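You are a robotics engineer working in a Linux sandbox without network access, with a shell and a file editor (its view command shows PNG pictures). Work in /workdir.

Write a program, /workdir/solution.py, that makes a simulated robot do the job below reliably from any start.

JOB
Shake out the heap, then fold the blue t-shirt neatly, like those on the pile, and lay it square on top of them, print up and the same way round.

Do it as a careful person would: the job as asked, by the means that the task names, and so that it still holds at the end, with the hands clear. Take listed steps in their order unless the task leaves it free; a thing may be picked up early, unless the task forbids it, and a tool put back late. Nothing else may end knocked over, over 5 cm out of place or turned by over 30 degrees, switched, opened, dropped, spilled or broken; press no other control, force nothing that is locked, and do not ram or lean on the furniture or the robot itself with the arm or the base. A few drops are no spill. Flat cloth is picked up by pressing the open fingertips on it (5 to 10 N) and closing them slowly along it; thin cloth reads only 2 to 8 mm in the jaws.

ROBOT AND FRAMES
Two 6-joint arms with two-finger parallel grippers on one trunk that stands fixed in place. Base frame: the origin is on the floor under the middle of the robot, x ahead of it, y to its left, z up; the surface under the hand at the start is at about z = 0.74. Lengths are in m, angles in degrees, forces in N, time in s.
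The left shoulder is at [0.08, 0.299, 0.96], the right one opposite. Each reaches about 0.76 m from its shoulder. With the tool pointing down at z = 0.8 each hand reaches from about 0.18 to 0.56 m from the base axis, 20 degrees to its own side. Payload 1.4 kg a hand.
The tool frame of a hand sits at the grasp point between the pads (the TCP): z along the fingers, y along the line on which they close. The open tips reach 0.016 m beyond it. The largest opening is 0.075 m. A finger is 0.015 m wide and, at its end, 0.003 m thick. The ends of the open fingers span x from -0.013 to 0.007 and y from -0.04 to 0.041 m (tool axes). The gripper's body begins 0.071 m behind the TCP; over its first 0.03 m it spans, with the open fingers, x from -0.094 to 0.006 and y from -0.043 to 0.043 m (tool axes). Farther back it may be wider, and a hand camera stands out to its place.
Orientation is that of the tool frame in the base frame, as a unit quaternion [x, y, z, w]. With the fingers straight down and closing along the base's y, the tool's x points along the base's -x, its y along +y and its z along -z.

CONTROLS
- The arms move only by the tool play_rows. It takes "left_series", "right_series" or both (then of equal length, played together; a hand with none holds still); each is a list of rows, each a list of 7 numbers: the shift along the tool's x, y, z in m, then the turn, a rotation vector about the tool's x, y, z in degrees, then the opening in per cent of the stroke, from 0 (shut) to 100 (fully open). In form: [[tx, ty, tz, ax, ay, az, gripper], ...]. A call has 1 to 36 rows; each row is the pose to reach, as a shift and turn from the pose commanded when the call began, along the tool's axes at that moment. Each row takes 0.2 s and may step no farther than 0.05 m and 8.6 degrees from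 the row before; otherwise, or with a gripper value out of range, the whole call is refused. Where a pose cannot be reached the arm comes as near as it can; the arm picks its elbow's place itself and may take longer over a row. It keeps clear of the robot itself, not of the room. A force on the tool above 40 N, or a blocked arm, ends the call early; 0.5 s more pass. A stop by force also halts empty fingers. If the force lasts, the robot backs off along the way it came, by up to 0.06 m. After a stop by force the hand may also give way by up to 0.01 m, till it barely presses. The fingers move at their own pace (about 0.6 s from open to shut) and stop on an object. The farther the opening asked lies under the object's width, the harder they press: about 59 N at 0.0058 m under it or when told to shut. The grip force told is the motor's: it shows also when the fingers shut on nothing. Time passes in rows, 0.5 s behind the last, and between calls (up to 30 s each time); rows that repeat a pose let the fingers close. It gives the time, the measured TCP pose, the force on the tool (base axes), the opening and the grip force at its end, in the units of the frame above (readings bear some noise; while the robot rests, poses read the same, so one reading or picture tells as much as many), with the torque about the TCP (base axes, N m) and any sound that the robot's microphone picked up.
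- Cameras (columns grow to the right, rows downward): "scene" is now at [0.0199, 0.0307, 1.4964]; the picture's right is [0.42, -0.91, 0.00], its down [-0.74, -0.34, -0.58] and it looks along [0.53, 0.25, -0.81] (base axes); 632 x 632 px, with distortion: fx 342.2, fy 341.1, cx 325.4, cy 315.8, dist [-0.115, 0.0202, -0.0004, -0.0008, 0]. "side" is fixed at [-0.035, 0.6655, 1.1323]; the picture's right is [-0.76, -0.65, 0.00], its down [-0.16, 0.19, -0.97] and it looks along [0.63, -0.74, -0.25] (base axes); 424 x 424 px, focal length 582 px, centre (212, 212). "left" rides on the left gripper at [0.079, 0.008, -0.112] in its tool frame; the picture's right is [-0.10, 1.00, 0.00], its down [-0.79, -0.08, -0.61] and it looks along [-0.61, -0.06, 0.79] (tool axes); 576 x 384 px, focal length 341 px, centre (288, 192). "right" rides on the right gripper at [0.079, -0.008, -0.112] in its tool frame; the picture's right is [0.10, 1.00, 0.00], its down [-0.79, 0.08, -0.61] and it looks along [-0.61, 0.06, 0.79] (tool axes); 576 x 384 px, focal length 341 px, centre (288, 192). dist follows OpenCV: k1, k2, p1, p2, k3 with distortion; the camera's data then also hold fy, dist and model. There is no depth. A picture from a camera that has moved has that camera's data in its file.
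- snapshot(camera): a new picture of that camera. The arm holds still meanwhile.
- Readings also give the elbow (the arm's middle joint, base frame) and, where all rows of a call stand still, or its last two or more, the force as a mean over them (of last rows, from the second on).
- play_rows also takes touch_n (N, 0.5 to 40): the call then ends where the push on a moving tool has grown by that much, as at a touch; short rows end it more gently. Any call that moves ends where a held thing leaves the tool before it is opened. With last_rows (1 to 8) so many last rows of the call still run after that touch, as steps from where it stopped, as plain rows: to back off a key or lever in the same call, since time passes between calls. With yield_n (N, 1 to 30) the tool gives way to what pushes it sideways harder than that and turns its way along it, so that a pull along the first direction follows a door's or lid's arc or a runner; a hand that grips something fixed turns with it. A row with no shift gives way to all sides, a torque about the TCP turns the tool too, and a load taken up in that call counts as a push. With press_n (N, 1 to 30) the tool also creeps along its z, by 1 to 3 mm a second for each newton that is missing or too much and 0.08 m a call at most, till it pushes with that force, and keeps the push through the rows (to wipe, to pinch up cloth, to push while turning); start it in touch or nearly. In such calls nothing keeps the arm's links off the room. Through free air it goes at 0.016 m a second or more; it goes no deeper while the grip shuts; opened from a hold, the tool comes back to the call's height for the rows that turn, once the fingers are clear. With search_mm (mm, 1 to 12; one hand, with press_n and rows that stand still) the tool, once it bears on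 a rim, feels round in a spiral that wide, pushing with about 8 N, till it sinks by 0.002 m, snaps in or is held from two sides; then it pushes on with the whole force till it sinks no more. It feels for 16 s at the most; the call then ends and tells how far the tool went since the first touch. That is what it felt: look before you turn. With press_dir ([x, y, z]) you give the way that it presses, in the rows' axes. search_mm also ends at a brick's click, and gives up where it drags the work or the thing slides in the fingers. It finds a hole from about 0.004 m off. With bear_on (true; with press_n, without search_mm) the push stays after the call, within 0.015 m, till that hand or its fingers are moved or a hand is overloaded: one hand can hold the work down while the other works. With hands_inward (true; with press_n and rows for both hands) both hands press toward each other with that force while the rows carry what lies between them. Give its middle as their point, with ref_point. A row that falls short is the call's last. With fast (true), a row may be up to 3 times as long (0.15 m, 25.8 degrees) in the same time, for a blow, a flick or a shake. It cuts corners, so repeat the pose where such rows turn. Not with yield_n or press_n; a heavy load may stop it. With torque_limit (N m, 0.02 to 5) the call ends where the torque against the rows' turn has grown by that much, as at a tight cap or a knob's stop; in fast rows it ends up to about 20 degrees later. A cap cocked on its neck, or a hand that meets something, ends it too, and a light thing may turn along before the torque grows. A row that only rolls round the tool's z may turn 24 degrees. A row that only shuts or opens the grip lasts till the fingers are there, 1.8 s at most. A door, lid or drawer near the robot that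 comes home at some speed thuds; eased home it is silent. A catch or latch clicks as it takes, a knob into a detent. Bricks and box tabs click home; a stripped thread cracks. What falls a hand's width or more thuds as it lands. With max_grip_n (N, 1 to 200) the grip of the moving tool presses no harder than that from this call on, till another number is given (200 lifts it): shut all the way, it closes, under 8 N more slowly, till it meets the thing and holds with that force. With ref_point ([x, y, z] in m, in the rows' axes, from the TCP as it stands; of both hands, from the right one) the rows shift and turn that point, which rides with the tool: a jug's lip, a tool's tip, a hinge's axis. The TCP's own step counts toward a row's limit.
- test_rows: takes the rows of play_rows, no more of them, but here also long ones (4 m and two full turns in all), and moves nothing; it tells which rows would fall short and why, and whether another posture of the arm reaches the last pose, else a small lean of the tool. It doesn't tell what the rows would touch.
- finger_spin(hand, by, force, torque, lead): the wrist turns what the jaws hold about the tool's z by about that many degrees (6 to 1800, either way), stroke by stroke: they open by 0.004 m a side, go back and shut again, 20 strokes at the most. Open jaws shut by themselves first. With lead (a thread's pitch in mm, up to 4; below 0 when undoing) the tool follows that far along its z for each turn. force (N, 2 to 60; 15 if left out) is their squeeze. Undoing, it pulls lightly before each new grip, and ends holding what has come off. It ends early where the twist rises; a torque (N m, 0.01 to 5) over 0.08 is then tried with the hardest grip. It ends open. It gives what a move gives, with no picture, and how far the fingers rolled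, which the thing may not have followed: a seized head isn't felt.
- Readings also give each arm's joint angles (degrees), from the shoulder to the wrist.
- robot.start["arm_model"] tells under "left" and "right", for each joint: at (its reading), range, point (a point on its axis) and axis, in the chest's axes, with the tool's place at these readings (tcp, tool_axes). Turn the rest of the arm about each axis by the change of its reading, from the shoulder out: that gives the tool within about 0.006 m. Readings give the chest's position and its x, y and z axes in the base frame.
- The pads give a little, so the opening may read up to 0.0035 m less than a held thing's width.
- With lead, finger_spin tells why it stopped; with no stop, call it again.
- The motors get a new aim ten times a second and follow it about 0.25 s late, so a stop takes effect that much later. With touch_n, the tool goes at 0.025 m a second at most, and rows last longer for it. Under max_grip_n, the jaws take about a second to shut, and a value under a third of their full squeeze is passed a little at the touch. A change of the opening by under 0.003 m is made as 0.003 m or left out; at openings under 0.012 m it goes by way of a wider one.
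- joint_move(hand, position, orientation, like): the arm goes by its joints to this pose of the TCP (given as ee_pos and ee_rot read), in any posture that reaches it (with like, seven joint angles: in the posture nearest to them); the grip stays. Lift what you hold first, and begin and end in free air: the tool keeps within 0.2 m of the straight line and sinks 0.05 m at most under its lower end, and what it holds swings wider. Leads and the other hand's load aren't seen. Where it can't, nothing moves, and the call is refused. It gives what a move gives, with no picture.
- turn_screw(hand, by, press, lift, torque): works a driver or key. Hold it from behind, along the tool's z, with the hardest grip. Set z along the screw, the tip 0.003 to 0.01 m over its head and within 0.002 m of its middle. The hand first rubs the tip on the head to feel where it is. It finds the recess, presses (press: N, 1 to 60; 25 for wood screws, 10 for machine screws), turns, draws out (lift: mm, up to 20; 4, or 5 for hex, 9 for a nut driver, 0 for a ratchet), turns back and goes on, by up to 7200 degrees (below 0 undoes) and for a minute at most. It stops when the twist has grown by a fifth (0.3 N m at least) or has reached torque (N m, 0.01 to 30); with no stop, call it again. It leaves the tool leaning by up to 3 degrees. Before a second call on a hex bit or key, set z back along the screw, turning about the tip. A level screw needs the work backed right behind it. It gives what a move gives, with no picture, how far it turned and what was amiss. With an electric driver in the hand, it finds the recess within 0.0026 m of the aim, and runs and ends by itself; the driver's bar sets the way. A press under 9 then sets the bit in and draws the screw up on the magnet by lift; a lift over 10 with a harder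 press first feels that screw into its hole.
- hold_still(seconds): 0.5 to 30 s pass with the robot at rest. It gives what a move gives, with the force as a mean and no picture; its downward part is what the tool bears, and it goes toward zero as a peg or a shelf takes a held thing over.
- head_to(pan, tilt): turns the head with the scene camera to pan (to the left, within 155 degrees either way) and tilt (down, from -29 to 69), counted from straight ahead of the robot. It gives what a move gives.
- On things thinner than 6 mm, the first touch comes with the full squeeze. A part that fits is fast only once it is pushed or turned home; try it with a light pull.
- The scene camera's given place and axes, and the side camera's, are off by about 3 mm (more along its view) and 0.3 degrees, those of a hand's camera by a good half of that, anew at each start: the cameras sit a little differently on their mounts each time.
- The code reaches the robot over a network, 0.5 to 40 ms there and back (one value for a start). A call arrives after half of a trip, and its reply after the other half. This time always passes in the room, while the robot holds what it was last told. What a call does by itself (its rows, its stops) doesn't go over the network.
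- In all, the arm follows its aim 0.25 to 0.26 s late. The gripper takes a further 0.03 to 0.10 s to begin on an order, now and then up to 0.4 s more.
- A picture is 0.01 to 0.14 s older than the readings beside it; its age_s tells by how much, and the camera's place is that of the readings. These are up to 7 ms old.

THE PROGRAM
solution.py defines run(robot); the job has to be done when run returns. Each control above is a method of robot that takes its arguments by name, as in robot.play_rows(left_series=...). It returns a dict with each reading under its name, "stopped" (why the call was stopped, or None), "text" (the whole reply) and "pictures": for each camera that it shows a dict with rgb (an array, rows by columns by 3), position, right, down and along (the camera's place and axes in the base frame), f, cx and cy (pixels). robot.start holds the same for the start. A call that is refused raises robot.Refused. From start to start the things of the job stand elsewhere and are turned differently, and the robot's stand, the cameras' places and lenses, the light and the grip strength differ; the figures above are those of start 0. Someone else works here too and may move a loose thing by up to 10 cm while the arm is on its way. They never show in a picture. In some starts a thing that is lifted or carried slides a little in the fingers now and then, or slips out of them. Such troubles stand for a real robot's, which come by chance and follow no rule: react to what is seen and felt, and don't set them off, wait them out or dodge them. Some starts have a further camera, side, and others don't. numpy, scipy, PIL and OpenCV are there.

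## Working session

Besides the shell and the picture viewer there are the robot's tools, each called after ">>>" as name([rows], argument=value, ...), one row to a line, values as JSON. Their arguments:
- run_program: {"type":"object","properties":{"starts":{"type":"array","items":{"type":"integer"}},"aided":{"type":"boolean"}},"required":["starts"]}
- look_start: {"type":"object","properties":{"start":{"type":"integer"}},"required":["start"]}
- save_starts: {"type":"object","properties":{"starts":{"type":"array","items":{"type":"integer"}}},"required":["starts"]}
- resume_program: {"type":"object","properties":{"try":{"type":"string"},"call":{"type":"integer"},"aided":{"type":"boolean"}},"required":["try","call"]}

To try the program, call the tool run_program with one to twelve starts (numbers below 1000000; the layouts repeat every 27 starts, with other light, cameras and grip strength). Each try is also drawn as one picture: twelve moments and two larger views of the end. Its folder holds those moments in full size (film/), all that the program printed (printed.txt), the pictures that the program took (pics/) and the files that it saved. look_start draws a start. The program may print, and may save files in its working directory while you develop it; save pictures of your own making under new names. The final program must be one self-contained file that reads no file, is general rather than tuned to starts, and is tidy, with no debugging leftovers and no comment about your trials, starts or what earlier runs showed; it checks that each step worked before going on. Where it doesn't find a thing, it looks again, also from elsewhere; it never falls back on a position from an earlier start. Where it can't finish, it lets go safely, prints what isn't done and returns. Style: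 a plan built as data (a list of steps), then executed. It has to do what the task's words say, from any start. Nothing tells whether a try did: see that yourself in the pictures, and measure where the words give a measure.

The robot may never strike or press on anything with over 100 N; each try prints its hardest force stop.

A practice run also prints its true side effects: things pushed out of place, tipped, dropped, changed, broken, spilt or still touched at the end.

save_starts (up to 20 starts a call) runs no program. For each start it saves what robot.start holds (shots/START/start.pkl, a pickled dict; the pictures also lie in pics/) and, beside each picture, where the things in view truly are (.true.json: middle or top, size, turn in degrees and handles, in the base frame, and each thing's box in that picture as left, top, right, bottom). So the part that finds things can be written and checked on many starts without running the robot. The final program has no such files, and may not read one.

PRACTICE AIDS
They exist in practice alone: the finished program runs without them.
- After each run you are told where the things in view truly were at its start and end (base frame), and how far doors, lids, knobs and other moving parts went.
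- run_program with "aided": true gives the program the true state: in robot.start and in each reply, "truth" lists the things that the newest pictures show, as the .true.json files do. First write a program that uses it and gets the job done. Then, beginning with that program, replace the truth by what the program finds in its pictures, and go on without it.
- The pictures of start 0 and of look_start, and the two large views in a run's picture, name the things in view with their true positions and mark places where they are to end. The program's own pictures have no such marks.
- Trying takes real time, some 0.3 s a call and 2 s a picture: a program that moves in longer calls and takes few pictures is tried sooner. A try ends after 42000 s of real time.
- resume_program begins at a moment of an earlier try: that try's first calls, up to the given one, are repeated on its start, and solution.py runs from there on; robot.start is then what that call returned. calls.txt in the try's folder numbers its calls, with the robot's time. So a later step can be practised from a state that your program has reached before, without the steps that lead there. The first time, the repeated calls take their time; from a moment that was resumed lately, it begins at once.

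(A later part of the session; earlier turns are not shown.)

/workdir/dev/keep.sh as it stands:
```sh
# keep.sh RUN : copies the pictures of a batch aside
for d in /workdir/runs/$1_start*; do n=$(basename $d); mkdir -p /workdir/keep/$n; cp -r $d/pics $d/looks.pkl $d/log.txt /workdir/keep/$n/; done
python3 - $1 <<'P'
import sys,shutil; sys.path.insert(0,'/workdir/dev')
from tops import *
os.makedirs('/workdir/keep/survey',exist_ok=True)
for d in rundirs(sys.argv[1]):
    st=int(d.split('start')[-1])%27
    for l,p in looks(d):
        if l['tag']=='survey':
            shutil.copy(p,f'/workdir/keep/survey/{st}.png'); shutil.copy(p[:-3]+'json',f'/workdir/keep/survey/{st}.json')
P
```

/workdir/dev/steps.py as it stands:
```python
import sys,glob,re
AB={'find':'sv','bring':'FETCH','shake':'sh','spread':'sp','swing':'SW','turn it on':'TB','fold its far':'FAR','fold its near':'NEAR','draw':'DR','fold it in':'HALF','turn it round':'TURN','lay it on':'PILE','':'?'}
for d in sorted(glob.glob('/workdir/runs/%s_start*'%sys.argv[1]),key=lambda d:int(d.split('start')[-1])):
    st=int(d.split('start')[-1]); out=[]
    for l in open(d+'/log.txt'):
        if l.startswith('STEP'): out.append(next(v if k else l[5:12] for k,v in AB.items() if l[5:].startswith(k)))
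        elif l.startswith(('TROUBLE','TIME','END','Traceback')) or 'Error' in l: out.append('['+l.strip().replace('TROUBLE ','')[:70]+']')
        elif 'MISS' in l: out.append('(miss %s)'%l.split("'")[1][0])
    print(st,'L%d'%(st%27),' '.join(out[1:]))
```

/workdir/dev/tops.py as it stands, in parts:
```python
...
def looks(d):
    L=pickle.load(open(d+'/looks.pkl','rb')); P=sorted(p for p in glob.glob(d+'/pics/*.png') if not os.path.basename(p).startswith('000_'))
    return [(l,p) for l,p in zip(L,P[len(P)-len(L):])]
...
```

```bash
cd /workdir; sh dev/keep.sh 035; python3 dev/steps.py 035; python3 dev/judge.py 035; grep -H "stack over" runs/035*/log.txt; S=330 C=4 python3 dev/all.py 035 "final" 164 168 175 179 180 181 185
```

```text
164 L2 sh sp sp sp sp SW FAR NEAR DR HALF TURN PILE [stopped in row 6 (right hand): the force on the tool passed its limit ] PILE [the fingers do not catch all layers] PILE [the fingers do not catch all layers] PILE [END 340.1]
168 L6 sh sp SW FAR NEAR DR HALF TURN PILE [END 197.1]
174 L12 sh sp sp sp SW FAR NEAR DR HALF sp sp sp [TIME UP] [END 261.6]
175 L13 sh sp sp SW SW (miss l) FAR NEAR DR HALF TURN PILE [stopped in row 6 (right hand): the force on the tool passed its limit ] PILE [the fingers do not catch all layers] PILE [stopped in row 6 (right hand): the force on the tool passed its limit ] PILE [END 281.5]
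176 L14 sh sp sp SW FAR TB SW SW SW sp sp SW SW SW SW [TIME UP] [END 314.9]
177 L15 sh sp sp SW FAR NEAR DR HALF sp sp sp sp [TIME UP] [END 259.9]
179 L17 sh sp sp sp sp SW TB FAR NEAR DR HALF TURN PILE [stopped in row 4 (right hand): the force on the tool passed its limit ] PILE [stopped in row 4 (right hand): the force on the tool passed its limit ] PILE [stopped in row 6 (right hand): the force on the tool passed its limit ] PILE [END 321.0]
180 L18 sh sp sp SW FAR NEAR DR HALF TURN PILE [END 232.9]
181 L19 sh sp sp SW TB FAR NEAR DR HALF TURN PILE FETCH [TIME UP] [END 249.1]
182 L20 sh sp sp sp SW TB [stopped in row 6 (left hand): the force on the tool passed its limit a] TB [stopped in row 7 (left hand): the force on the tool passed its limit a] TB FAR NEAR sp sp [TIME UP] [END 266.5]
185 L23 sh sp sp SW FAR NEAR DR HALF TURN PILE [END 220.1]
187 L25 sh sp sp SW FAR NEAR DR HALF sp sp sp sp [TIME UP] [END 244.7]
035_start164
   packet sides [224 214 217 209] high 41
   packet sides [227 216 219 207] high 40
   final corners [[-253, 278], [-27, 305], [-265, 485], [-48, 520]] neck [-37 402] hem [[-38, 464], [-40, 360]] high -13 mean -41
   final corners [[-253, 277], [-31, 311], [-270, 486], [-61, 527]] neck [-43 406] hem [[-47, 472], [-48, 367]] high -19 mean -41
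   final corners [[-258, 275], [-38, 323], [-286, 482], [-76, 535]] neck [-56 417] hem [[-64, 483], [-62, 378]] high -19 mean -41
   placed held corners [[-110, -90], [-116, 116], [81, -93], [68, 131]] neck [89 16] hem [[77, 85], [66, -22]] high 48 mean 18
   placed held corners [[-110, -90], [-116, 116], [81, -93], [67, 131]] neck [89 16] hem [[77, 85], [66, -22]] high 48 mean 18
   placed held corners [[-110, -90], [-116, 116], [81, -93], [82, 117]] neck [89 16] hem [[77, 85], [66, -22]] high 47 mean 18
   placed held corners [[-108, -94], [-116, 117], [79, -92], [71, 126]] neck [92 11] hem [[82, 79], [66, -22]] high 46 mean 18
   final corners [[-108, -94], [-116, 117], [79, -92], [71, 126]] neck [92 11] hem [[82, 79], [66, -22]] high 46 mean 18
035_start168
   packet sides [217 206 219 200] high 43
   packet sides [219 210 216 198] high 42
   placed held corners [[-117, -95], [-113, 117], [98, -83], [84, 123]] neck [96 22] hem [[74, 71], [77, -36]] high 41 mean 15
   placed held corners [[-117, -95], [-113, 117], [99, -82], [84, 123]] neck [96 22] hem [[74, 71], [78, -36]] high 40 mean 15
   placed held corners [[-117, -95], [-113, 117], [99, -82], [84, 123]] neck [96 22] hem [[74, 71], [78, -36]] high 41 mean 16
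   placed held corners [[-119, -95], [-113, 117], [96, -85], [90, 118]] neck [99 16] hem [[73, 70], [79, -38]] high 37 mean 16
   final corners [[-119, -95], [-113, 117], [96, -85], [90, 118]] neck [99 16] hem [[73, 70], [79, -38]] high 37 mean 16
035_start174
   packet sides [211 215 226 209] high 44
035_start175
   packet sides [208 228 203 226] high 36
   packet sides [229 209 233 201] high 36
   final corners [[-88, 450], [12, 244], [202, 331], [93, 537]] neck [103 295] hem [[138, 296], [54, 271]] high -17 mean -41
   final corners [[-3, 245], [-102, 451], [189, 331], [82, 539]] neck [ 86 297] hem [[131, 298], [41, 274]] high -18 mean -41
   placed held corners [[-96, -97], [-98, 111], [81, -71], [98, 109]] neck [77 15] hem [[105, 51], [79, -37]] high 123 mean 29
   placed held corners [[-98, -99], [-97, 112], [131, -85], [101, 101]] neck [99 12] hem [[105, 36], [114, -36]] high 49 mean 16
   final corners [[-98, -99], [-97, 112], [131, -84], [101, 101]] neck [99 12] hem [[105, 36], [114, -36]] high 49 mean 16
035_start177
   packet sides [209 225 227 219] high 36
035_start179
   packet sides [213 204 223 216] high 39
   packet sides [215 207 225 212] high 38
   final corners [[-111, 352], [-16, 542], [81, 257], [183, 437]] neck [125 338] hem [[151, 383], [100, 314]] high -15 mean -41
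   placed held corners [[-113, -103], [-99, 110], [100, -108], [94, 107]] neck [ 98 -13] hem [[98, 50], [97, -50]] high 40 mean 16
   placed held corners [[-113, -103], [-99, 110], [100, -108], [94, 107]] neck [ 98 -13] hem [[98, 50], [97, -50]] high 39 mean 15
   placed held corners [[-113, -103], [-100, 110], [101, -110], [95, 107]] neck [101 -16] hem [[99, 47], [97, -49]] high 42 mean 15
   final corners [[-113, -103], [-100, 110], [101, -110], [95, 107]] neck [101 -16] hem [[99, 47], [97, -49]] high 42 mean 15
035_start180
   packet sides [214 206 221 213] high 40
   packet sides [215 207 224 211] high 39
   placed held corners [[-93, -121], [-115, 93], [100, -91], [100, 111]] neck [111   8] hem [[107, 56], [91, -23]] high 38 mean 16
   placed held corners [[-93, -121], [-116, 94], [105, -85], [102, 110]] neck [111   7] hem [[109, 55], [90, -22]] high 44 mean 16
   final corners [[-93, -121], [-116, 94], [105, -84], [102, 110]] neck [111   7] hem [[109, 55], [90, -22]] high 45 mean 16
035_start181
   packet sides [224 205 224 214] high 36
   packet sides [226 210 228 207] high 36
   placed held corners [[-98, -117], [-93, 100], [98, -113], [88, 95]] neck [ 94 -20] hem [[77, 44], [97, -64]] high 53 mean 21
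   placed held corners [[-98, -117], [-93, 100], [98, -113], [88, 94]] neck [ 94 -20] hem [[77, 44], [97, -64]] high 53 mean 21
   placed held corners [[-98, -117], [-93, 100], [98, -113], [88, 94]] neck [ 95 -20] hem [[77, 44], [97, -64]] high 53 mean 21
   placed held corners [[-98, -117], [-92, 100], [96, -120], [97, 78]] neck [ 93 -31] hem [[78, 43], [97, -61]] high 58 mean 19
   final corners [[-98, -117], [-92, 100], [96, -120], [97, 78]] neck [ 93 -31] hem [[78, 43], [97, -61]] high 58 mean 19
035_start185
   packet sides [204 221 214 210] high 34
   packet sides [211 215 220 210] high 31
   placed held corners [[-117, -102], [-96, 113], [71, -75], [87, 98]] neck [88 12] hem [[84, 48], [58, -58]] high 122 mean 30
   placed held corners [[-117, -102], [-96, 113], [70, -76], [87, 98]] neck [88 12] hem [[84, 48], [58, -58]] high 122 mean 30
   placed held corners [[-117, -102], [-96, 113], [69, -76], [87, 98]] neck [87 11] hem [[85, 47], [57, -59]] high 121 mean 30
   placed held corners [[-118, -102], [-96, 113], [69, -76], [87, 98]] neck [88 10] hem [[85, 47], [57, -59]] high 120 mean 30
   placed held corners [[-118, -103], [-96, 112], [97, -119], [95, 82]] neck [97 -6] hem [[82, 23], [68, -66]] high 55 mean 17
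   final corners [[-118, -103], [-96, 112], [97, -119], [95, 82]] neck [97 -6] hem [[82, 23], [68, -66]] high 55 mean 17
035_start187
   packet sides [215 217 216 198] high 42
runs/035_start164/log.txt:  stack overhang 0.024 sun 0.0062 [0.005 0.009]
runs/035_start168/log.txt:  stack overhang 0.025 sun 0.0061 [-0.006  0.006]
runs/035_start175/log.txt:  stack overhang 0.017 sun 0.0059 [0.004 0.001]
runs/035_start179/log.txt:  stack overhang 0.018 sun 0.0062 [ 0.001 -0.006]
runs/035_start180/log.txt:  stack overhang 0.010 sun 0.0058 [ 0.007 -0.007]
runs/035_start185/log.txt:  stack overhang 0.009 sun 0.0057 [-0.014 -0.001]
```

View /workdir/tmp/a.jpg

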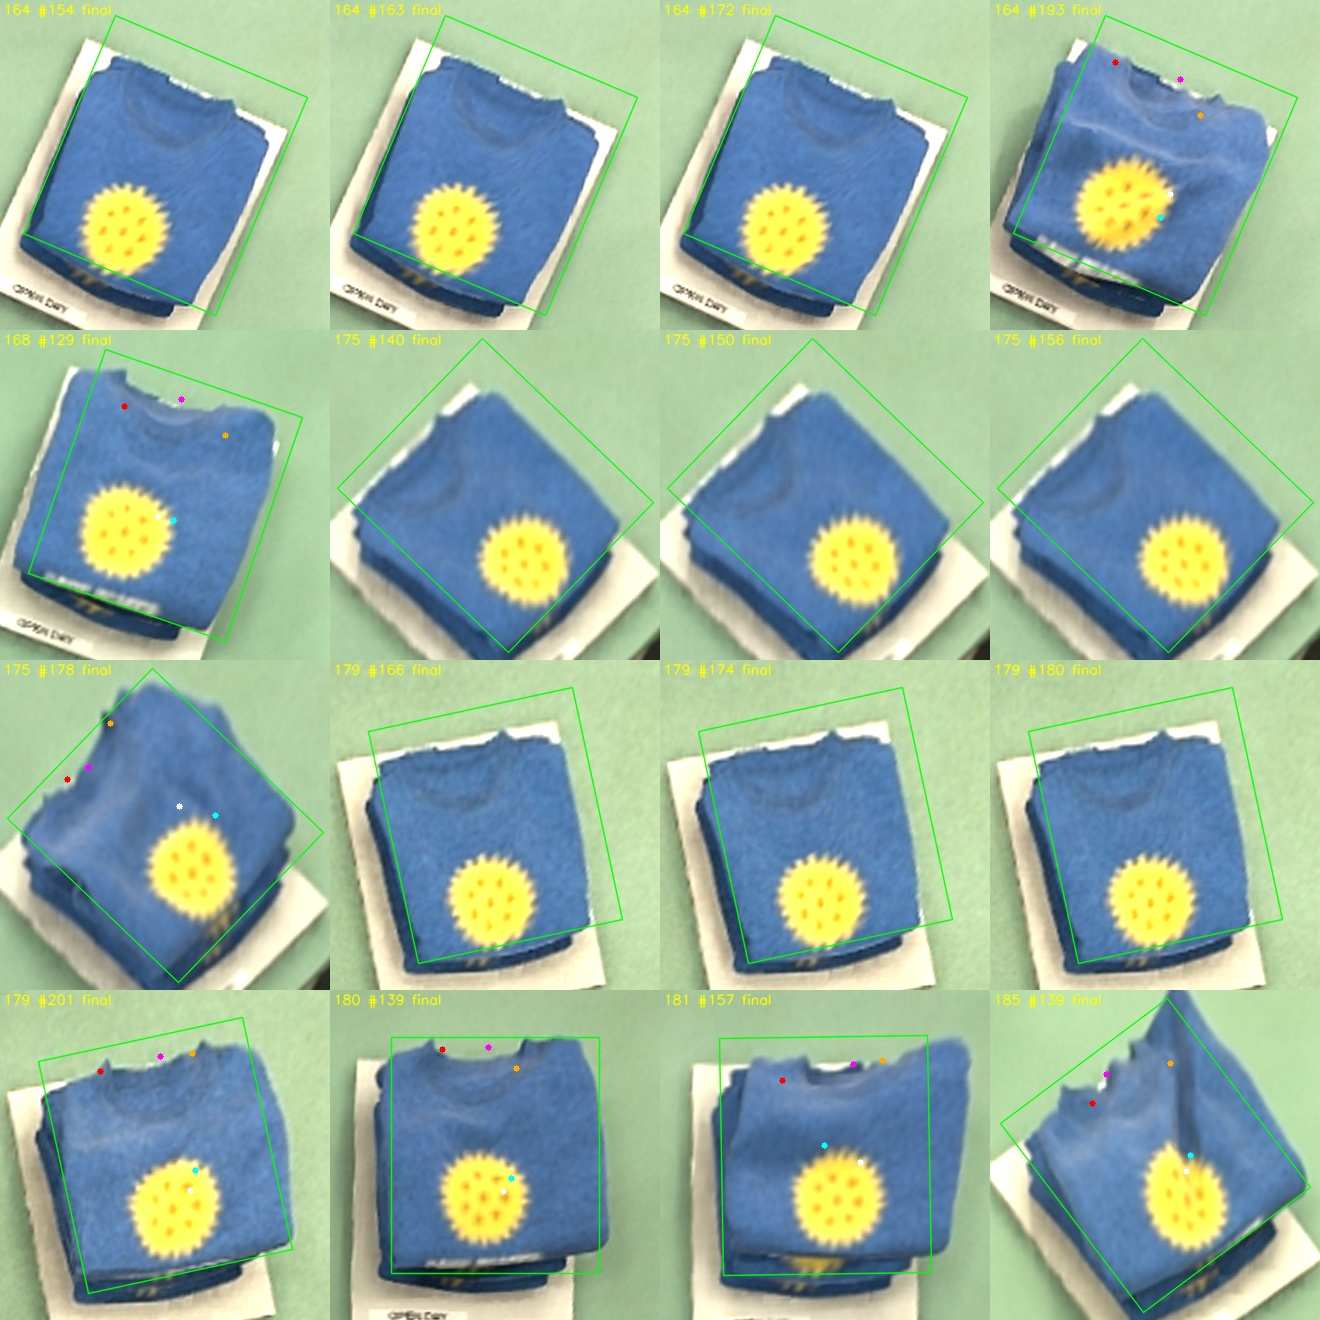

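```bash
cd /workdir; cat dev/judge.py; cat > tmp/v.py <<'E'
exec(open('/workdir/dev/lab.py').read())
for run in ('035_start179',):
    d='/workdir/runs/'+run
    L=list(looks(d))
    for l,p in L:
        if l['tag'] in('packet','strip'): print(l['tag'],[t for t in l['truth'] if t['name']=='blue t-shirt'])
    for t in L[-1][0]['truth']: print(t)
E
python3 tmp/v.py; grep -H "  packet\|  strip" runs/035*/log.txt | uniq | cut -c1-150; S=330 C=6 python3 dev/all.py 035 "strip,packet" 164 168 174 175 177 179 180 181 182 185 187
```

```text
"""judge.py RUN: true corners of the shirt in the true pile's frame (mm), and packet sizes"""
import sys,pickle,numpy as np,math
sys.path.insert(0,'/workdir/dev')
from tops import rundirs
np.set_printoptions(linewidth=200)
for pat in sys.argv[1:]:
  for d in rundirs(pat):
    L=pickle.load(open(d+'/looks.pkl','rb')); pile=None; out=[]
    for l in L:
        T=l['truth'] or []
        p=[t for t in T if t['name'].startswith('folded') and t['centre'][2]>0.775]
        if p: pile=p[0]
        s=[t for t in T if t['name']=='blue t-shirt']
        if not s or 'corners' not in s[0] or l['tag'] not in('packet','final','placed held','smoothed'): continue
        s=s[0]; c=np.array(s['corners'])[:,:2]; sides=np.linalg.norm(c-np.roll(c,1,0),axis=1)
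        if l['tag']=='packet': line=f"packet sides {(sides*1000).round().astype(int)} high {1000*(s['top_z']-0.74):.0f}"
        else:
            a=math.radians((pile['yaw']+90+90)%180-90); R=np.array([[math.cos(a),-math.sin(a)],[math.sin(a),math.cos(a)]])
            own=lambda q:((np.array(q)[...,:2]-pile['centre'][:2])@R*1000).round().astype(int)
            line=f"{l['tag']} corners {sorted(own(c).tolist(),key=lambda q:(q[0]>0,q[1]))} neck {own(s['neck'])} hem {own(s['own_corners'][:2]).tolist()} high {1000*(s['top_z']-0.793):.0f} mean {1000*(s['centre'][2]-0.793):.0f}"
        if not out or out[-1]!=line: out.append(line)
    if out: print(d.split('/')[-1]); print('\n'.join('   '+o for o in out))
strip [{'name': 'blue t-shirt', 'centre': [0.444, 0.109, 0.747], 'corners': [[0.421, -0.161, 0.742], [0.618, -0.109, 0.754], [0.478, 0.337, 0.752], [0.299, 0.284, 0.755]], 'top_z': 0.783, 'own_corners': [[0.561, -0.121, 0.747], [0.46, -0.135, 0.757], [0.4, 0.212, 0.767], [0.355, 0.206, 0.746]], 'lies_open': 0.55, 'neck': [0.388, 0.32, 0.742]}]
strip [{'name': 'blue t-shirt', 'centre': [0.42, 0.108, 0.747], 'corners': [[0.42, -0.155, 0.742], [0.613, -0.091, 0.754], [0.423, 0.338, 0.751], [0.258, 0.26, 0.748]], 'top_z': 0.783, 'own_corners': [[0.558, -0.107, 0.747], [0.459, -0.126, 0.759], [0.363, 0.201, 0.766], [0.321, 0.19, 0.746]], 'lies_open': 0.54, 'neck': [0.337, 0.307, 0.742]}]
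packet [{'name': 'blue t-shirt', 'centre': [0.478, 0.026, 0.752], 'corners': [[0.432, -0.117, 0.742], [0.623, -0.046, 0.753], [0.543, 0.162, 0.751], [0.344, 0.077, 0.744]], 'top_z': 0.779, 'own_corners': [[0.566, -0.065, 0.747], [0.482, -0.086, 0.752], [0.456, 0.024, 0.747], [0.445, 0.012, 0.765]], 'lies_open': 0.28, 'neck': [0.517, -0.085, 0.749]}]
packet [{'name': 'blue t-shirt', 'centre': [0.411, 0.104, 0.752], 'corners': [[0.498, -0.022, 0.744], [0.56, 0.175, 0.752], [0.343, 0.236, 0.751], [0.29, 0.031, 0.743]], 'top_z': 0.778, 'own_corners': [[0.54, 0.117, 0.747], [0.505, 0.038, 0.752], [0.401, 0.086, 0.747], [0.403, 0.069, 0.766]], 'lies_open': 0.28, 'neck': [0.523, 0.067, 0.749]}]
{'name': 'blue t-shirt', 'centre': [0.462, -0.297, 0.808], 'corners': [[0.383, -0.414, 0.824], [0.594, -0.377, 0.804], [0.543, -0.166, 0.794], [0.351, -0.203, 0.816]], 'top_z': 0.835, 'own_corners': [[0.559, -0.223, 0.801], [0.577, -0.318, 0.805], [0.457, -0.321, 0.799], [0.436, -0.316, 0.818]], 'lies_open': 0.27, 'neck': [0.574, -0.285, 0.801]}
{'name': 'folded blue t-shirt', 'centre': [0.472, -0.29, 0.783], 'size': [0.215, 0.244, 0.021], 'yaw': -78.0, 'tilt': 0, 'foot_top_z': [0.773, 0.793]}
{'name': 'folded blue t-shirt', 'centre': [0.465, -0.286, 0.762], 'size': [0.215, 0.244, 0.021], 'yaw': -80.0, 'tilt': 0, 'foot_top_z': [0.752, 0.773]}
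{'name': 'shirt board', 'centre': [0.462, -0.291, 0.746], 'size': [0.25, 0.3, 0.012], 'yaw': -79.0, 'tilt': 0, 'foot_top_z': [0.74, 0.752]}
runs/035_start164/log.txt:  strip [0.416 0.333] -77.5 [0.479 0.348] fill 0.83 False
runs/035_start164/log.txt:  strip [0.401 0.323] -73.0 [0.478 0.216] fill 0.94 [0.005 0.01 ]
runs/035_start164/log.txt:  strip [0.367 0.313] -68.0 [0.475 0.217] fill 0.94 [ 0.006 -0.008]
runs/035_start164/log.txt:  packet [0.512 0.016] -71.1320143130549 [0.234 0.222] fill 0.95 out 0.008 [-0.056  0.015]
runs/035_start164/log.txt:  packet [0.454 0.096] -15.15182656038806 [0.24 0.22] fill 0.93 out 0.007 [-0.052  0.014]
runs/035_start164/log.txt:  packet [0.455 0.096] -15.617850141081124 [0.24 0.22] fill 0.93 out 0.007 [-0.052  0.013]
runs/035_start164/log.txt:  packet [0.451 0.104] -17.26764939955113 [0.23  0.227] fill 0.93 out 0.008 [-0.051  0.006]
runs/035_start164/log.txt:  packet [0.442 0.111] -14.41623461143562 [0.23  0.231] fill 0.93 out 0.008 [-0.052  0.005]
runs/035_start168/log.txt:  strip [0.43  0.348] -77.5 [0.477 0.347] fill 0.84 False
runs/035_start168/log.txt:  strip [0.409 0.328] -74.0 [0.479 0.209] fill 0.96 [ 0.006 -0.002]
runs/035_start168/log.txt:  strip [0.354 0.316] -66.0 [0.481 0.211] fill 0.95 [0.006 0.   ]
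runs/035_start168/log.txt:  packet [0.532 0.034] -70.62090612297959 [0.239 0.228] fill 0.93 out 0.004 [-0.05   0.017]
runs/035_start168/log.txt:  packet [0.473 0.114] -18.448770863812783 [0.244 0.224] fill 0.92 out 0.005 [-0.046  0.016]
runs/035_start174/log.txt:  strip [0.456 0.366] -77.5 [0.475 0.35 ] fill 0.82 False
runs/035_start174/log.txt:  strip [0.386 0.335] -71.0 [0.479 0.217] fill 0.91 [0.005 0.004]
runs/035_start174/log.txt:  strip [0.323 0.315] -61.5 [0.48  0.216] fill 0.92 [ 0.006 -0.004]
runs/035_start174/log.txt:  packet [0.511 0.043] -64.45301458955258 [0.23  0.239] fill 0.94 out 0.006 [-0.054  0.022]
runs/035_start174/log.txt:  strip [0.462 0.147] -64.5 [0.23  0.239] fill 0.94 False
runs/035_start175/log.txt:  strip [0.361 0.418] -67.5 [0.484 0.354] fill 0.81 [ 0.02  -0.042]
runs/035_start175/log.txt:  strip [0.386 0.408] -66.0 [0.486 0.218] fill 0.94 [ 0.007 -0.002]
runs/035_start175/log.txt:  strip [0.277 0.346] -48.0 [0.486 0.217] fill 0.94 [ 0.007 -0.008]
runs/035_start175/log.txt:  packet [0.52  0.123] -55.48371294670767 [0.235 0.237] fill 0.95 out 0.005 [-0.059  0.018]
runs/035_start175/log.txt:  packet [0.475 0.179] -18.784406171955133 [0.239 0.231] fill 0.94 out 0.004 [-0.06   0.015]
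runs/035_start175/log.txt:  packet [0.475 0.179] -18.810953992150885 [0.239 0.231] fill 0.94 out 0.005 [-0.06   0.015]
runs/035_start175/log.txt:  packet [0.466 0.171] -18.222326859329158 [0.241 0.228] fill 0.94 out 0.001 [-0.06   0.014]
runs/035_start175/log.txt:  packet [0.466 0.171] -18.20560989721575 [0.241 0.228] fill 0.94 out 0.001 [-0.06   0.014]
runs/035_start177/log.txt:  strip [0.362 0.408] -69.5 [0.47  0.362] fill 0.83 False
runs/035_start177/log.txt:  strip [0.393 0.402] -68.0 [0.478 0.224] fill 0.95 [0.007 0.004]
runs/035_start177/log.txt:  strip [0.29  0.346] -51.5 [0.478 0.223] fill 0.95 [ 0.008 -0.002]
runs/035_start177/log.txt:  packet [0.521 0.113] -58.762759898934746 [0.235 0.246] fill 0.94 out 0.002 [-0.052  0.003]
runs/035_start177/log.txt:  strip [0.461 0.214] -59.0 [0.235 0.247] fill 0.95 False
runs/035_start179/log.txt:  strip [0.462 0.354] -78.5 [0.481 0.334] fill 0.87 False
runs/035_start179/log.txt:  strip [0.387 0.327] -74.5 [0.482 0.216] fill 0.96 [0.006 0.002]
runs/035_start179/log.txt:  strip [0.339 0.316] -68.0 [0.477 0.215] fill 0.95 [ 0.007 -0.004]
runs/035_start179/log.txt:  packet [0.482 0.019] -71.85690182583035 [0.233 0.227] fill 0.95 out 0.004 [-0.054  0.011]
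runs/035_start179/log.txt:  packet [0.419 0.103] -17.73528934516096 [0.235 0.222] fill 0.95 out 0.005 [-0.051  0.009]
runs/035_start179/log.txt:  packet [0.42  0.103] -18.3276218181756 [0.234 0.222] fill 0.95 out 0.005 [-0.052  0.009]
runs/035_start179/log.txt:  packet [0.42  0.103] -18.329346846124984 [0.235 0.222] fill 0.95 out 0.004 [-0.052  0.008]
runs/035_start179/log.txt:  packet [0.42  0.103] -18.421289677534325 [0.234 0.222] fill 0.95 out 0.005 [-0.052  0.009]
runs/035_start180/log.txt:  strip [0.409 0.347] -75.5 [0.479 0.34 ] fill 0.84 False
runs/035_start180/log.txt:  strip [0.403 0.334] -73.0 [0.483 0.21 ] fill 0.94 [0.005 0.006]
runs/035_start180/log.txt:  strip [0.344 0.316] -64.5 [0.48 0.21] fill 0.93 [ 0.006 -0.006]
runs/035_start180/log.txt:  packet [0.526 0.032] -71.59181318513922 [0.236 0.225] fill 0.94 out 0.003 [-0.053  0.021]
runs/035_start180/log.txt:  packet [0.473 0.113] -15.681226721049512 [0.24  0.216] fill 0.94 out 0.006 [-0.049  0.017]
runs/035_start181/log.txt:  strip [0.45  0.331] -78.0 [0.482 0.353] fill 0.83 False
runs/035_start181/log.txt:  strip [0.432 0.316] -77.0 [0.48  0.216] fill 0.95 [ 0.006 -0.01 ]
runs/035_start181/log.txt:  strip [0.366 0.301] -67.5 [0.481 0.215] fill 0.95 [ 0.006 -0.006]
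runs/035_start181/log.txt:  packet [0.52  0.005] -76.69469092391753 [0.233 0.228] fill 0.95 out 0.007 [-0.056  0.01 ]
runs/035_start181/log.txt:  packet [0.449 0.099] -20.064173571367956 [0.232 0.219] fill 0.96 out 0.004 [-0.052  0.008]
runs/035_start182/log.txt:  strip [0.423 0.354] -76.5 [0.48  0.321] fill 0.88 False
runs/035_start182/log.txt:  strip [0.36  0.311] -72.5 [0.478 0.256] fill 0.83 [0.006 0.028]
runs/035_start185/log.txt:  strip [0.383 0.425] -70.0 [0.485 0.36 ] fill 0.81 False
runs/035_start185/log.txt:  strip [0.375 0.401] -65.0 [0.484 0.221] fill 0.94 [0.007 0.006]
runs/035_start185/log.txt:  strip [0.285 0.351] -50.5 [0.49 0.22] fill 0.94 [ 0.008 -0.006]
runs/035_start185/log.txt:  packet [0.53  0.106] -59.90509384609018 [0.25  0.238] fill 0.93 out 0.004 [-0.046  0.013]
runs/035_start185/log.txt:  packet [0.471 0.164] -15.512171773519729 [0.25  0.229] fill 0.94 out 0.005 [-0.044  0.012]
runs/035_start187/log.txt:  strip [0.409 0.436] -71.0 [0.474 0.329] fill 0.86 False
runs/035_start187/log.txt:  strip [0.343 0.387] -65.5 [0.482 0.217] fill 0.96 [0.006 0.008]
runs/035_start187/log.txt:  strip [0.287 0.366] -57.0 [0.487 0.219] fill 0.93 [0.007 0.006]
runs/035_start187/log.txt:  packet [0.498 0.089] -62.516925305830895 [0.244 0.238] fill 0.94 out 0.005 [-0.046  0.022]
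runs/035_start187/log.txt:  strip [0.441 0.197] -62.5 [0.244 0.238] fill 0.94 False
```

View /workdir/tmp/a.jpg

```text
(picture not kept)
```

```bash
cd /workdir; for s in 179 164 175; do awk '/STEP lay it on/,/END/' runs/035_start$s/log.txt | grep -v "TEXT\|  packet\|LOOK" | cut -c1-130 | head -$([ $s = 179 ] && echo 34 || echo 20); echo; done; awk '/STEP turn it on/,/STEP fold its far/' runs/035_start182/log.txt | grep -v "TEXT" | cut -c1-150 | head -36
```

```text
STEP lay it on the pile t 269.8
  #159 t=272.1 real=2766 rows=6
      l [0.489 0.196 0.86 ] y22 t0 b-62 err=[-7  2 -3] F=[-5 -2  2] w=43.9
      r [ 0.422 -0.014  0.86 ] y-58 t0 b62 err=[-8 -2 -4] F=[-3 -2  4] w=45.1
  #160 t=273.8 real=2767 rows=6
      l [0.481 0.208 0.751] y22 t0 b-62 err=[-3 -2 10] F=[-5  0  7] w=43.9
      r [ 0.406 -0.025  0.755] y-58 t0 b62 err=[-5  0 12] F=[-4 -2  7] w=44.9
  #161 t=274.6 real=2768 rows=1
      l [0.481 0.208 0.744] y22 t0 b-62 err=[-3 -2 17] F=[-7  1  8] w=43.5
      r [ 0.406 -0.025  0.748] y-58 t0 b62 err=[-2  2 19] F=[-8 -6 13] w=44.7
  #162 t=275.7 real=2772 rows=10 STOP=stopped in row 4 (right hand): the force on the tool passed its limit at 40 N (the readings 
      l [0.488 0.192 0.746] y22 t0 b-62 err=[ 4  0 16] F=[ 1 -3  0] w=43.9
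      r [ 0.421 -0.015  0.752] y-58 t0 b62 err=[-1  2 16] F=[2 1 0] w=44.9
TROUBLE stopped in row 4 (right hand): the force on the tool passed its limit at 40 N (the readings are from after the stop); the 
  #163 t=277.9 real=2776 rows=8
      l [0.17  0.55  0.965] y60 t5 b0 err=[9 7 4] F=[-3 -4 -2] w=37.9
      r [ 0.17  -0.55   0.965] y-60 t5 b0 err=[14 -1 -1] F=[-1  1 -2] w=38.9
  #164 joint_move 278.6
  #165 joint_move 279.4
STEP lay it on the pile t 279.4
  #167 t=281.9 real=2780 rows=6
      l [0.49  0.195 0.86 ] y22 t0 b-62 err=[-6  2  1] F=[-7 -2  1] w=43.9
      r [ 0.421 -0.014  0.86 ] y-58 t0 b62 err=[-5 -2 -2] F=[-2 -4  4] w=45.1
  #168 t=283.7 real=2781 rows=6
      l [0.482 0.208 0.751] y22 t0 b-62 err=[-2 -1 10] F=[-5  1  6] w=43.9
      r [ 0.405 -0.024  0.755] y-58 t0 b62 err=[-4 -1 12] F=[-7 -7 12] w=44.9
  #169 t=284.4 real=2782 rows=1
      l [0.482 0.208 0.744] y22 t0 b-62 err=[-2 -1 17] F=[-7  0  7] w=43.7
      r [ 0.405 -0.024  0.748] y-58 t0 b62 err=[ 0  1 19] F=[-7 -5 11] w=44.7
  #170 t=285.6 real=2786 rows=10 STOP=stopped in row 4 (right hand): the force on the tool passed its limit at 40 N (the readings 
      l [0.489 0.191 0.746] y22 t0 b-62 err=[ 7 -1 16] F=[ 2 -2  0] w=43.7
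      r [ 0.42  -0.015  0.752] y-58 t0 b62 err=[ 5  4 16] F=[2 1 0] w=45.1
TROUBLE stopped in row 4 (right hand): the force on the tool passed its limit at 40 N (the readings are from after the stop); the 
  #171 t=287.8 real=2790 rows=8

STEP lay it on the pile t 269.0
  #149 t=271.3 real=2941 rows=7
      l [0.523 0.191 0.86 ] y25 t0 b-62 err=[-6  5 -2] F=[-6 -2  1] w=43.9
      r [ 0.465 -0.021  0.86 ] y-55 t0 b62 err=[-15  -9  -9] F=[-4 -3  2] w=43.6
  #150 t=273.0 real=2942 rows=6 STOP=stopped in row 6 (right hand): the force on the tool passed its limit at 40 N (the readings a
      l [0.511 0.207 0.765] y25 t0 b-62 err=[-3  0 -3] F=[ 2  0 -4] w=43.9
      r [ 0.448 -0.026  0.771] y-55 t0 b62 err=[-3 -5  3] F=[-1  0 -3] w=43.2
TROUBLE stopped in row 6 (right hand): the force on the tool passed its limit at 40 N (the readings are from after the stop); the 
  #151 t=275.7 real=2944 rows=8
      l [0.17  0.55  0.965] y60 t5 b0 err=[ 3 -6 11] F=[-2 -6 -4] w=38.0
      r [ 0.17  -0.55   0.965] y-60 t5 b0 err=[ 8 -3  7] F=[-3  6 -4] w=37.3
  #152 joint_move 276.4
  #153 joint_move 277.2
STEP lay it on the pile t 277.2
  #155 t=279.4 real=2947 rows=7
      l [0.523 0.191 0.86 ] y24 t0 b-62 err=[-13   4 -16] F=[-4 -2  1] w=43.9
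      r [ 0.464 -0.021  0.86 ] y-56 t0 b62 err=[-20 -10 -26] F=[-1  0  0] w=43.6
  #156 t=281.8 real=2949 rows=6
      l [0.512 0.208 0.753] y24 t0 b-62 err=[1 0 8] F=[-4  0  5] w=43.9
      r [ 0.447 -0.026  0.759] y-62 t0 b62 err=[ 5  0 16] F=[-3 -3  7] w=45.9

STEP lay it on the pile t 217.4
  #135 t=219.7 real=2181 rows=7
      l [0.551 0.275 0.86 ] y21 t0 b-62 err=[-3  5 -8] F=[-5 -4 -1] w=43.8
      r [0.477 0.058 0.86 ] y-59 t0 b62 err=[-17  -6 -14] F=[-2  0  1] w=45.1
  #136 t=221.3 real=2183 rows=6 STOP=stopped in row 6 (right hand): the force on the tool passed its limit at 40 N (the readings a
      l [0.544 0.288 0.763] y21 t0 b-62 err=[-5 -4  0] F=[ 2  2 -4] w=43.8
      r [0.46  0.051 0.767] y-59 t0 b62 err=[-2 -2  8] F=[ 1  1 -1] w=45.1
TROUBLE stopped in row 6 (right hand): the force on the tool passed its limit at 40 N (the readings are from after the stop); the 
  #137 t=223.8 real=2184 rows=9
      l [0.17  0.55  0.965] y60 t5 b0 err=[ 6 -3  2] F=[ 0  0 -3] w=37.8
      r [ 0.17  -0.55   0.965] y-60 t5 b0 err=[ 9  1 13] F=[-1  4 -3] w=39.2
  #138 joint_move 224.6
  #139 joint_move 225.3
STEP lay it on the pile t 225.3
  #141 t=228.1 real=2188 rows=7
      l [0.551 0.275 0.86 ] y21 t0 b-62 err=[-1  0  2] F=[-9 -5  1] w=43.8
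      r [0.477 0.058 0.86 ] y-59 t0 b62 err=[-9  0  0] F=[-4 -4  2] w=45.1
  #142 t=229.9 real=2189 rows=6
      l [0.544 0.287 0.751] y21 t0 b-62 err=[-3 -2  5] F=[-8 -5  4] w=43.8
      r [0.46  0.051 0.755] y-59 t0 b62 err=[-1  2 19] F=[-7 -7 11] w=45.1

STEP turn it on its back t 153.6
  grips {'left': array([0.246, 0.286]), 'right': array([ 0.348, -0.08 ])} {'left': array([  0.238,   0.285,   0.726, -81.811,   5.   ,   0.   ]), 'rig
  #72 t=157.0 real=1852 rows=13
      l [0.238 0.285 0.79 ] y-82 t5 b0 err=[1 2 4] F=[0 1 3] w=37.1
      r [ 0.346 -0.082  0.79 ] y104 t5 b0 err=[1 1 8] F=[1 0 2] w=37.1
  #73 LOOK sight {'centre': [0.454, 0.163, 0.746], 'top_z': 0.782, 'own_corners': [[0.644, -0.057, 0.748], [0.339, -0.098, 0.75], [0.247, 0.257, 0.741
  located [ 9. -5. -7.] [0.6 0.8 1.4] cost 81 [324]
  #74 LOOK sight {'centre': [0.454, 0.163, 0.746], 'top_z': 0.782, 'own_corners': [[0.644, -0.057, 0.748], [0.339, -0.098, 0.75], [0.247, 0.257, 0.741
  located [ 0.  2. -8.] [ 0.1 -0.4  2.1] cost 74 [276]
  grips {'left': array([0.246, 0.286]), 'right': array([ 0.348, -0.08 ])} {'left': array([  0.233,   0.292,   0.732, -81.811,   2.   ,   0.   ]), 'rig
  #75 t=158.8 real=1861 rows=7 STOP=stopped in row 6 (left hand): the force on the tool passed its limit at 40 N (the readings are from after the stop
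      l [0.233 0.292 0.737] y-82 t2 b0 err=[-7  2  2] F=[ 0 -1  3] w=37.4
      r [ 0.345 -0.085  0.737] y104 t5 b0 err=[2 2 6] F=[2 1 0] w=37.1
TROUBLE stopped in row 6 (left hand): the force on the tool passed its limit at 40 N (the readings are from after the stop); the commanded pose is now
  #76 t=161.6 real=1871 rows=11
      l [0.17  0.55  0.965] y60 t5 b0 err=[ 3  5 -2] F=[-3 -3 -3] w=37.1
      r [ 0.17  -0.55   0.965] y-60 t5 b0 err=[ 1 -1  4] F=[-2  2 -3] w=37.1
  #77 joint_move 162.3
  #78 joint_move 163.0
  #79 LOOK flat {'centre': [0.454, 0.163, 0.746], 'top_z': 0.782, 'own_corners': [[0.644, -0.057, 0.748], [0.34, -0.099, 0.748], [0.247, 0.256, 0.741]
STEP turn it on its back t 163.0
  grips {'left': array([0.246, 0.286]), 'right': array([ 0.35 , -0.082])} {'left': array([  0.235,   0.287,   0.728, -81.736,   2.   ,   0.   ]), 'rig
  #80 t=166.4 real=1875 rows=13
      l [0.235 0.287 0.79 ] y-82 t2 b0 err=[-1 -1  4] F=[0 0 2] w=37.1
      r [ 0.347 -0.085  0.79 ] y104 t5 b0 err=[ 4 -1  9] F=[0 1 3] w=37.1
  #81 LOOK sight {'centre': [0.454, 0.163, 0.746], 'top_z': 0.782, 'own_corners': [[0.644, -0.057, 0.748], [0.34, -0.099, 0.748], [0.247, 0.256, 0.741
  located [ 9. -6. -5.] [0.2 1.3 1.6] cost 90 [332]
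  #82 LOOK sight {'centre': [0.454, 0.163, 0.746], 'top_z': 0.782, 'own_corners': [[0.644, -0.057, 0.748], [0.34, -0.099, 0.748], [0.247, 0.256, 0.741
  located [ 1.  0. -6.] [ 0. -1.  2.] cost 23 [239]
  grips {'left': array([0.246, 0.286]), 'right': array([ 0.35 , -0.082])} {'left': array([  0.233,   0.293,   0.731, -81.736,  -1.   ,   0.   ]), 'rig
  #83 t=168.8 real=1895 rows=7 STOP=stopped in row 7 (left hand): the force on the tool passed its limit at 52 N (the readings are from after the stop
      l [0.233 0.293 0.737] y-82 t-1 b0 err=[-2  3  3] F=[0 0 0] w=25.9
      r [ 0.346 -0.085  0.737] y104 t5 b0 err=[5 1 6] F=[1 1 1] w=6.6
TROUBLE stopped in row 7 (left hand): the force on the tool passed its limit at 52 N (the readings are from after the stop); the commanded pose is now
  #84 t=171.5 real=1906 rows=11
      l [0.17  0.55  0.965] y60 t5 b0 err=[-2  3 -5] F=[-3 -4 -3] w=37.8
```

```bash
cd /workdir; S=330 C=6 python3 dev/all.py 035 "scooped,hanging,placed held,hanging:side,placed held:side" 164 168 179 180 181 185
```

```text
(no output)
```

View /workdir/tmp/a.jpg

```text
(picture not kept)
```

```bash
cd /workdir; for s in 164 168 175 179 180 181 185; do echo == $s; awk '/STEP lay it on/,/END/' runs/035_start$s/log.txt | grep -B9 -A1 "LOOK scooped" | grep -v "LOOK\|rows=\|^--" | cut -c1-130; grep -B6 -m1 "LOOK placed" runs/035_start$s/log.txt | grep -v "LOOK\|rows=" | cut -c1-130;  done; grep located runs/035_start181/log.txt
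```

```text
== 164
      TEXT ['stops so far: 1, the hardest at 40 N']
      l [0.541 0.142 0.732] y24 t0 b-62 err=[ 2  0 14] F=[-7  0  6] w=6.9
      r [0.507 0.015 0.747] y-56 t0 b62 err=[ 7 -1 16] F=[-3 -2  5] w=4.3
      TEXT ['stops so far: 1, the hardest at 40 N']
      l [0.53  0.167 0.756] y24 t0 b-62 err=[ 1 -4 -6] F=[ 6 -1 -4] w=6.9
      r [ 0.484 -0.     0.771] y-56 t0 b62 err=[ 2  0 -4] F=[ 4  3 -4] w=4.3
      TEXT ['stops so far: 1, the hardest at 40 N']
      TEXT ['stops so far: 1, the hardest at 40 N']
      l [0.527 0.146 0.733] y23 t0 b-62 err=[ 1  0 14] F=[-6  0  6] w=6.9
      r [0.49  0.025 0.746] y-57 t0 b62 err=[ 6  3 18] F=[-2 -3  7] w=4.0
      TEXT ['stops so far: 1, the hardest at 40 N']
      l [0.514 0.176 0.757] y23 t0 b-62 err=[-2 -8 -6] F=[ 5 -2 -4] w=6.6
      r [0.462 0.007 0.77 ] y-57 t0 b62 err=[ 3  5 -2] F=[ 3  4 -5] w=4.0
      TEXT ['stops so far: 1, the hardest at 40 N']
      TEXT ['stops so far: 1, the hardest at 40 N']
      l [0.509 0.154 0.733] y26 t0 b-62 err=[ 2  0 14] F=[-5  1  5] w=6.9
      r [0.48  0.039 0.747] y-54 t0 b62 err=[ 6  3 18] F=[-3 -3  5] w=4.0
      TEXT ['stops so far: 1, the hardest at 40 N']
      l [0.492 0.189 0.757] y26 t0 b-62 err=[ -7 -12  -5] F=[ 6 -2 -4] w=6.9
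      r [0.448 0.017 0.771] y-54 t0 b62 err=[ 0  6 -1] F=[ 4  4 -5] w=4.0
      TEXT ['stops so far: 1, the hardest at 40 N']
  held {'left': array([0.15 , 0.089]), 'right': array([ 0.153, -0.091])}
      r [ 0.437 -0.416  0.832] y-63 t0 b74 err=[-8  6 -4] F=[-4  3  4] w=4.0
      TEXT ['stops so far: 1, the hardest at 40 N']
      l [ 0.506 -0.247  0.81 ] y17 t0 b-74 err=[-9 -9  8] F=[-11   7   4] w=6.6
      r [ 0.445 -0.422  0.816] y-63 t0 b74 err=[-5  6  0] F=[-4  4  4] w=4.0
      TEXT ['stops so far: 1, the hardest at 40 N']
== 168
      l [0.533 0.22  0.739] y22 t0 b-62 err=[ 1 -1 16] F=[-7 -2  7] w=43.2
      r [ 0.455 -0.02   0.747] y-58 t0 b62 err=[ 5  4 29] F=[-7 -5 12] w=44.2
      l [0.56  0.153 0.727] y22 t0 b-62 err=[ 1  2 14] F=[-6  0  5] w=6.1
      r [0.516 0.018 0.748] y-58 t0 b62 err=[ 5  2 17] F=[-3 -3  6] w=7.0
      l [0.55  0.178 0.751] y22 t0 b-62 err=[-3 -9 -8] F=[ 7 -1 -4] w=6.1
      r [0.493 0.004 0.772] y-58 t0 b62 err=[ 1  3 -2] F=[ 4  3 -4] w=7.0
  held {'left': array([0.183, 0.093]), 'right': array([ 0.186, -0.088])}
      l [ 0.528 -0.252  0.819] y22 t0 b-74 err=[-4 -3  4] F=[-10   7   3] w=6.1
      r [ 0.475 -0.425  0.827] y-58 t0 b74 err=[-6  5 -4] F=[-4  3  3] w=7.0
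      l [ 0.533 -0.249  0.803] y22 t0 b-74 err=[-7 -6  8] F=[-12   8   4] w=6.1
      r [ 0.481 -0.429  0.811] y-58 t0 b74 err=[-4  4  0] F=[-4  4  4] w=7.0
== 175
      TEXT ['stops so far: 1, the hardest at 40 N']
      l [0.57  0.22  0.724] y21 t0 b-62 err=[ 3  0 15] F=[-2  0  5] w=5.5
      r [0.522 0.088 0.747] y-59 t0 b62 err=[ 0  5 16] F=[-5 -2  6] w=6.6
      TEXT ['stops so far: 1, the hardest at 40 N']
      l [0.561 0.246 0.748] y21 t0 b-62 err=[-1 -8 -7] F=[ 9  0 -4] w=5.3
      r [0.499 0.074 0.771] y-59 t0 b62 err=[ 2  4 -3] F=[ 5  4 -3] w=6.6
      TEXT ['stops so far: 1, the hardest at 40 N']
      TEXT ['stops so far: 2, the hardest at 40 N']
      l [0.554 0.209 0.724] y22 t0 b-62 err=[ 3  2 15] F=[-7 -1  6] w=5.9
      r [0.511 0.09  0.746] y-58 t0 b62 err=[ 1  5 16] F=[-5 -3  4] w=6.6
      TEXT ['stops so far: 2, the hardest at 40 N']
      l [0.541 0.239 0.748] y22 t0 b-62 err=[ -3 -11  -7] F=[ 7 -1 -4] w=5.9
      r [0.483 0.073 0.77 ] y-58 t0 b62 err=[ 2  4 -2] F=[ 5  6 -6] w=6.6
      TEXT ['stops so far: 2, the hardest at 40 N']
  held {'left': array([0.172, 0.096]), 'right': array([ 0.169, -0.085])}
      r [ 0.791 -0.156  0.888] y23 t74 b15 err=[-14   6 -19] F=[-19  -1   0] w=6.6
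      TEXT ['stops so far: 2, the hardest at 40 N']
      l [ 0.686 -0.032  0.808] y86 t0 b-74 err=[-2 -6 14] F=[-7  4  5] w=5.9
      r [ 0.805 -0.161  0.887] y17 t74 b15 err=[-10  15  -5] F=[-15  -1   1] w=6.6
      TEXT ['stops so far: 2, the hardest at 40 N']
== 179
      TEXT ['stops so far: 3, the hardest at 40 N']
      l [0.509 0.141 0.733] y22 t0 b-62 err=[ 2  0 15] F=[-5  1  5] w=5.8
      r [0.466 0.014 0.739] y-58 t0 b62 err=[ 3  5 16] F=[-2 -2  5] w=6.0
      TEXT ['stops so far: 3, the hardest at 40 N']
      l [0.499 0.166 0.757] y22 t0 b-62 err=[-1 -7 -6] F=[ 5 -2 -5] w=5.8
      r [ 0.443 -0.     0.763] y-58 t0 b62 err=[ 1  3 -3] F=[ 4  3 -4] w=6.0
      TEXT ['stops so far: 3, the hardest at 40 N']
  held {'left': array([0.174, 0.089]), 'right': array([ 0.173, -0.085])}
      r [ 0.545 -0.362  0.828] y-27 t0 b74 err=[-9  2 -2] F=[-7  8  1] w=6.0
      TEXT ['stops so far: 3, the hardest at 40 N']
      l [ 0.512 -0.196  0.808] y53 t0 b-74 err=[-6 -2  2] F=[-5  4  4] w=5.8
      r [ 0.554 -0.364  0.812] y-27 t0 b74 err=[-5  2  1] F=[-10   8   2] w=6.0
      TEXT ['stops so far: 3, the hardest at 40 N']
== 180
      l [0.537 0.218 0.745] y24 t0 b-62 err=[-4 -3 16] F=[-8 -1  6] w=46.0
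      r [ 0.469 -0.01   0.747] y-56 t0 b62 err=[ 1  4 21] F=[-6 -3 10] w=43.4
      l [0.566 0.152 0.733] y24 t0 b-62 err=[ 0  1 15] F=[-8  1  6] w=6.0
      r [0.528 0.031 0.74 ] y-56 t0 b62 err=[ 4  1 15] F=[-4 -3  6] w=8.3
      l [0.555 0.177 0.757] y24 t0 b-62 err=[ 2 -4 -6] F=[ 8  0 -4] w=6.0
      r [0.506 0.015 0.764] y-56 t0 b62 err=[ 2  2 -5] F=[ 4  2 -5] w=8.3
  held {'left': array([0.179, 0.089]), 'right': array([ 0.183, -0.084])}
      l [ 0.454 -0.195  0.825] y42 t0 b-74 err=[-8  3 -4] F=[-5  4  4] w=6.0
      r [ 0.465 -0.362  0.827] y-38 t0 b74 err=[-10   4  -4] F=[-4  5  2] w=5.2
      l [ 0.462 -0.198  0.809] y42 t0 b-74 err=[-5 -1  8] F=[-6  4  5] w=6.0
      r [ 0.474 -0.365  0.811] y-38 t0 b74 err=[-5  2  0] F=[-5  6  3] w=5.2
== 181
      r [ 0.436 -0.023  0.751] y-60 t0 b62 err=[-5  0  1] F=[-2 -1  5] w=44.9
      r [ 0.436 -0.023  0.744] y-60 t0 b62 err=[-3  1  8] F=[-3 -2  8] w=44.9
      l [0.537 0.14  0.733] y20 t0 b-62 err=[ 1  1 13] F=[-7  0  6] w=6.5
      r [0.499 0.013 0.724] y-60 t0 b62 err=[ 2  5 15] F=[-4  0  5] w=6.8
      l [0.528 0.166 0.757] y20 t0 b-62 err=[ 1 -6 -7] F=[ 6 -2 -5] w=6.5
      r [ 0.475 -0.     0.748] y-60 t0 b62 err=[ 1  3 -5] F=[ 3  3 -5] w=6.5
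  held {'left': array([0.172, 0.091]), 'right': array([ 0.171, -0.082])}
      l [ 0.522 -0.208  0.823] y40 t0 b-74 err=[-11  -5   1] F=[-6  4  3] w=6.5
      r [ 0.528 -0.386  0.831] y-40 t0 b74 err=[-9  7 -4] F=[-5  6  3] w=6.5
      l [ 0.532 -0.203  0.807] y40 t0 b-74 err=[-14 -11   7] F=[-6  1  4] w=6.5
      r [ 0.537 -0.393  0.815] y-40 t0 b74 err=[-5  9  0] F=[-6  9  2] w=6.5
== 185
      l [0.533 0.275 0.745] y24 t0 b-62 err=[ 2  0 24] F=[-9 -1  9] w=45.5
      r [0.465 0.034 0.745] y-56 t0 b62 err=[ 4  2 23] F=[-6 -5  9] w=44.6
      l [0.562 0.21  0.741] y24 t0 b-62 err=[ 2  0 14] F=[-7 -1  5] w=5.9
      r [0.525 0.075 0.739] y-56 t0 b62 err=[ 5  1 17] F=[-3 -3  5] w=6.6
      l [0.551 0.234 0.765] y24 t0 b-62 err=[-1 -6 -7] F=[ 7  0 -4] w=5.9
      r [0.502 0.06  0.763] y-56 t0 b62 err=[ 1  2 -4] F=[ 5  3 -4] w=6.6
  held {'left': array([0.19 , 0.094]), 'right': array([ 0.193, -0.089])}
      l [0.718 0.014 0.825] y75 t0 b-74 err=[-2  0 -1] F=[-10   3   4] w=5.6
      r [ 0.798 -0.129  0.885] y19 t74 b15 err=[-10   7  -8] F=[-17  -2   1] w=6.6
      l [0.72  0.014 0.809] y75 t0 b-74 err=[ 0 -4 11] F=[-9  2  4] w=5.6
      r [ 0.808 -0.136  0.884] y7 t74 b21 err=[-6 16  5] F=[-18  -2   1] w=6.6
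  located [ 4. -0. -1.] [-0.1 -0.   0.9] cost 6 [166]
  located [-5. -1. -4.] [ 3.   0.2 -2.4] cost 12 [166]
  located [ 5. -3. -3.] [ 0.4 -1.4  0.3] cost 14 [174]
  located [-8. -1. -8.] [ 1.7  1.1 -1.5] cost 23 [237]
  located [ 1. -0.  2.] [ 0.7 -2.7  0.8] cost 13 [213, 52, 14]
  located [ -8.   0. -13.] [ 2.1  2.3 -0.8] cost 79 [279, 0, 0]
  located [ 2. -3.  3.] [-1.6 -1.9 -0.2] cost 19 [150]
  located [ -5.   0. -12.] [ 1.8  0.8 -2.1] cost 109 [313]
  located [ 5. -2. -1.] [-0.8 -1.7  0.7] cost 6 [257]
  located [ 2. -6.  1.] [-2.2 -0.2  2.3] cost 9 [274]
  located [ 0. -1.  1.] [ 2.6  1.2 -2. ] cost 15 [306]
  located [ 3. -0.  0.] [-0.  -1.5  1.5] cost 10 [196]
  located [ -6.   2. -13.] [ 0.6  5.  -0.9] cost 11 [183]
```

```bash
cd /workdir; python3 - <<'E'
import cv2,numpy as np
im=cv2.imread('runs/035_start185/film.png'); print(im.shape)
ims=[]
for s in (175,185,179,181):
    im=cv2.imread(f'runs/035_start{s}/film.png'); h=im.shape[0]
    ims.append(im[int(h*0.58):])
out=np.vstack([np.hstack(ims[:2]),np.hstack(ims[2:])]); print(out.shape)
cv2.imwrite('tmp/a.jpg',cv2.resize(out,None,fx=1800/out.shape[1],fy=1800/out.shape[1],interpolation=cv2.INTER_AREA))
E
```

```text
(1000, 1280, 3)
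(840, 2560, 3)
```

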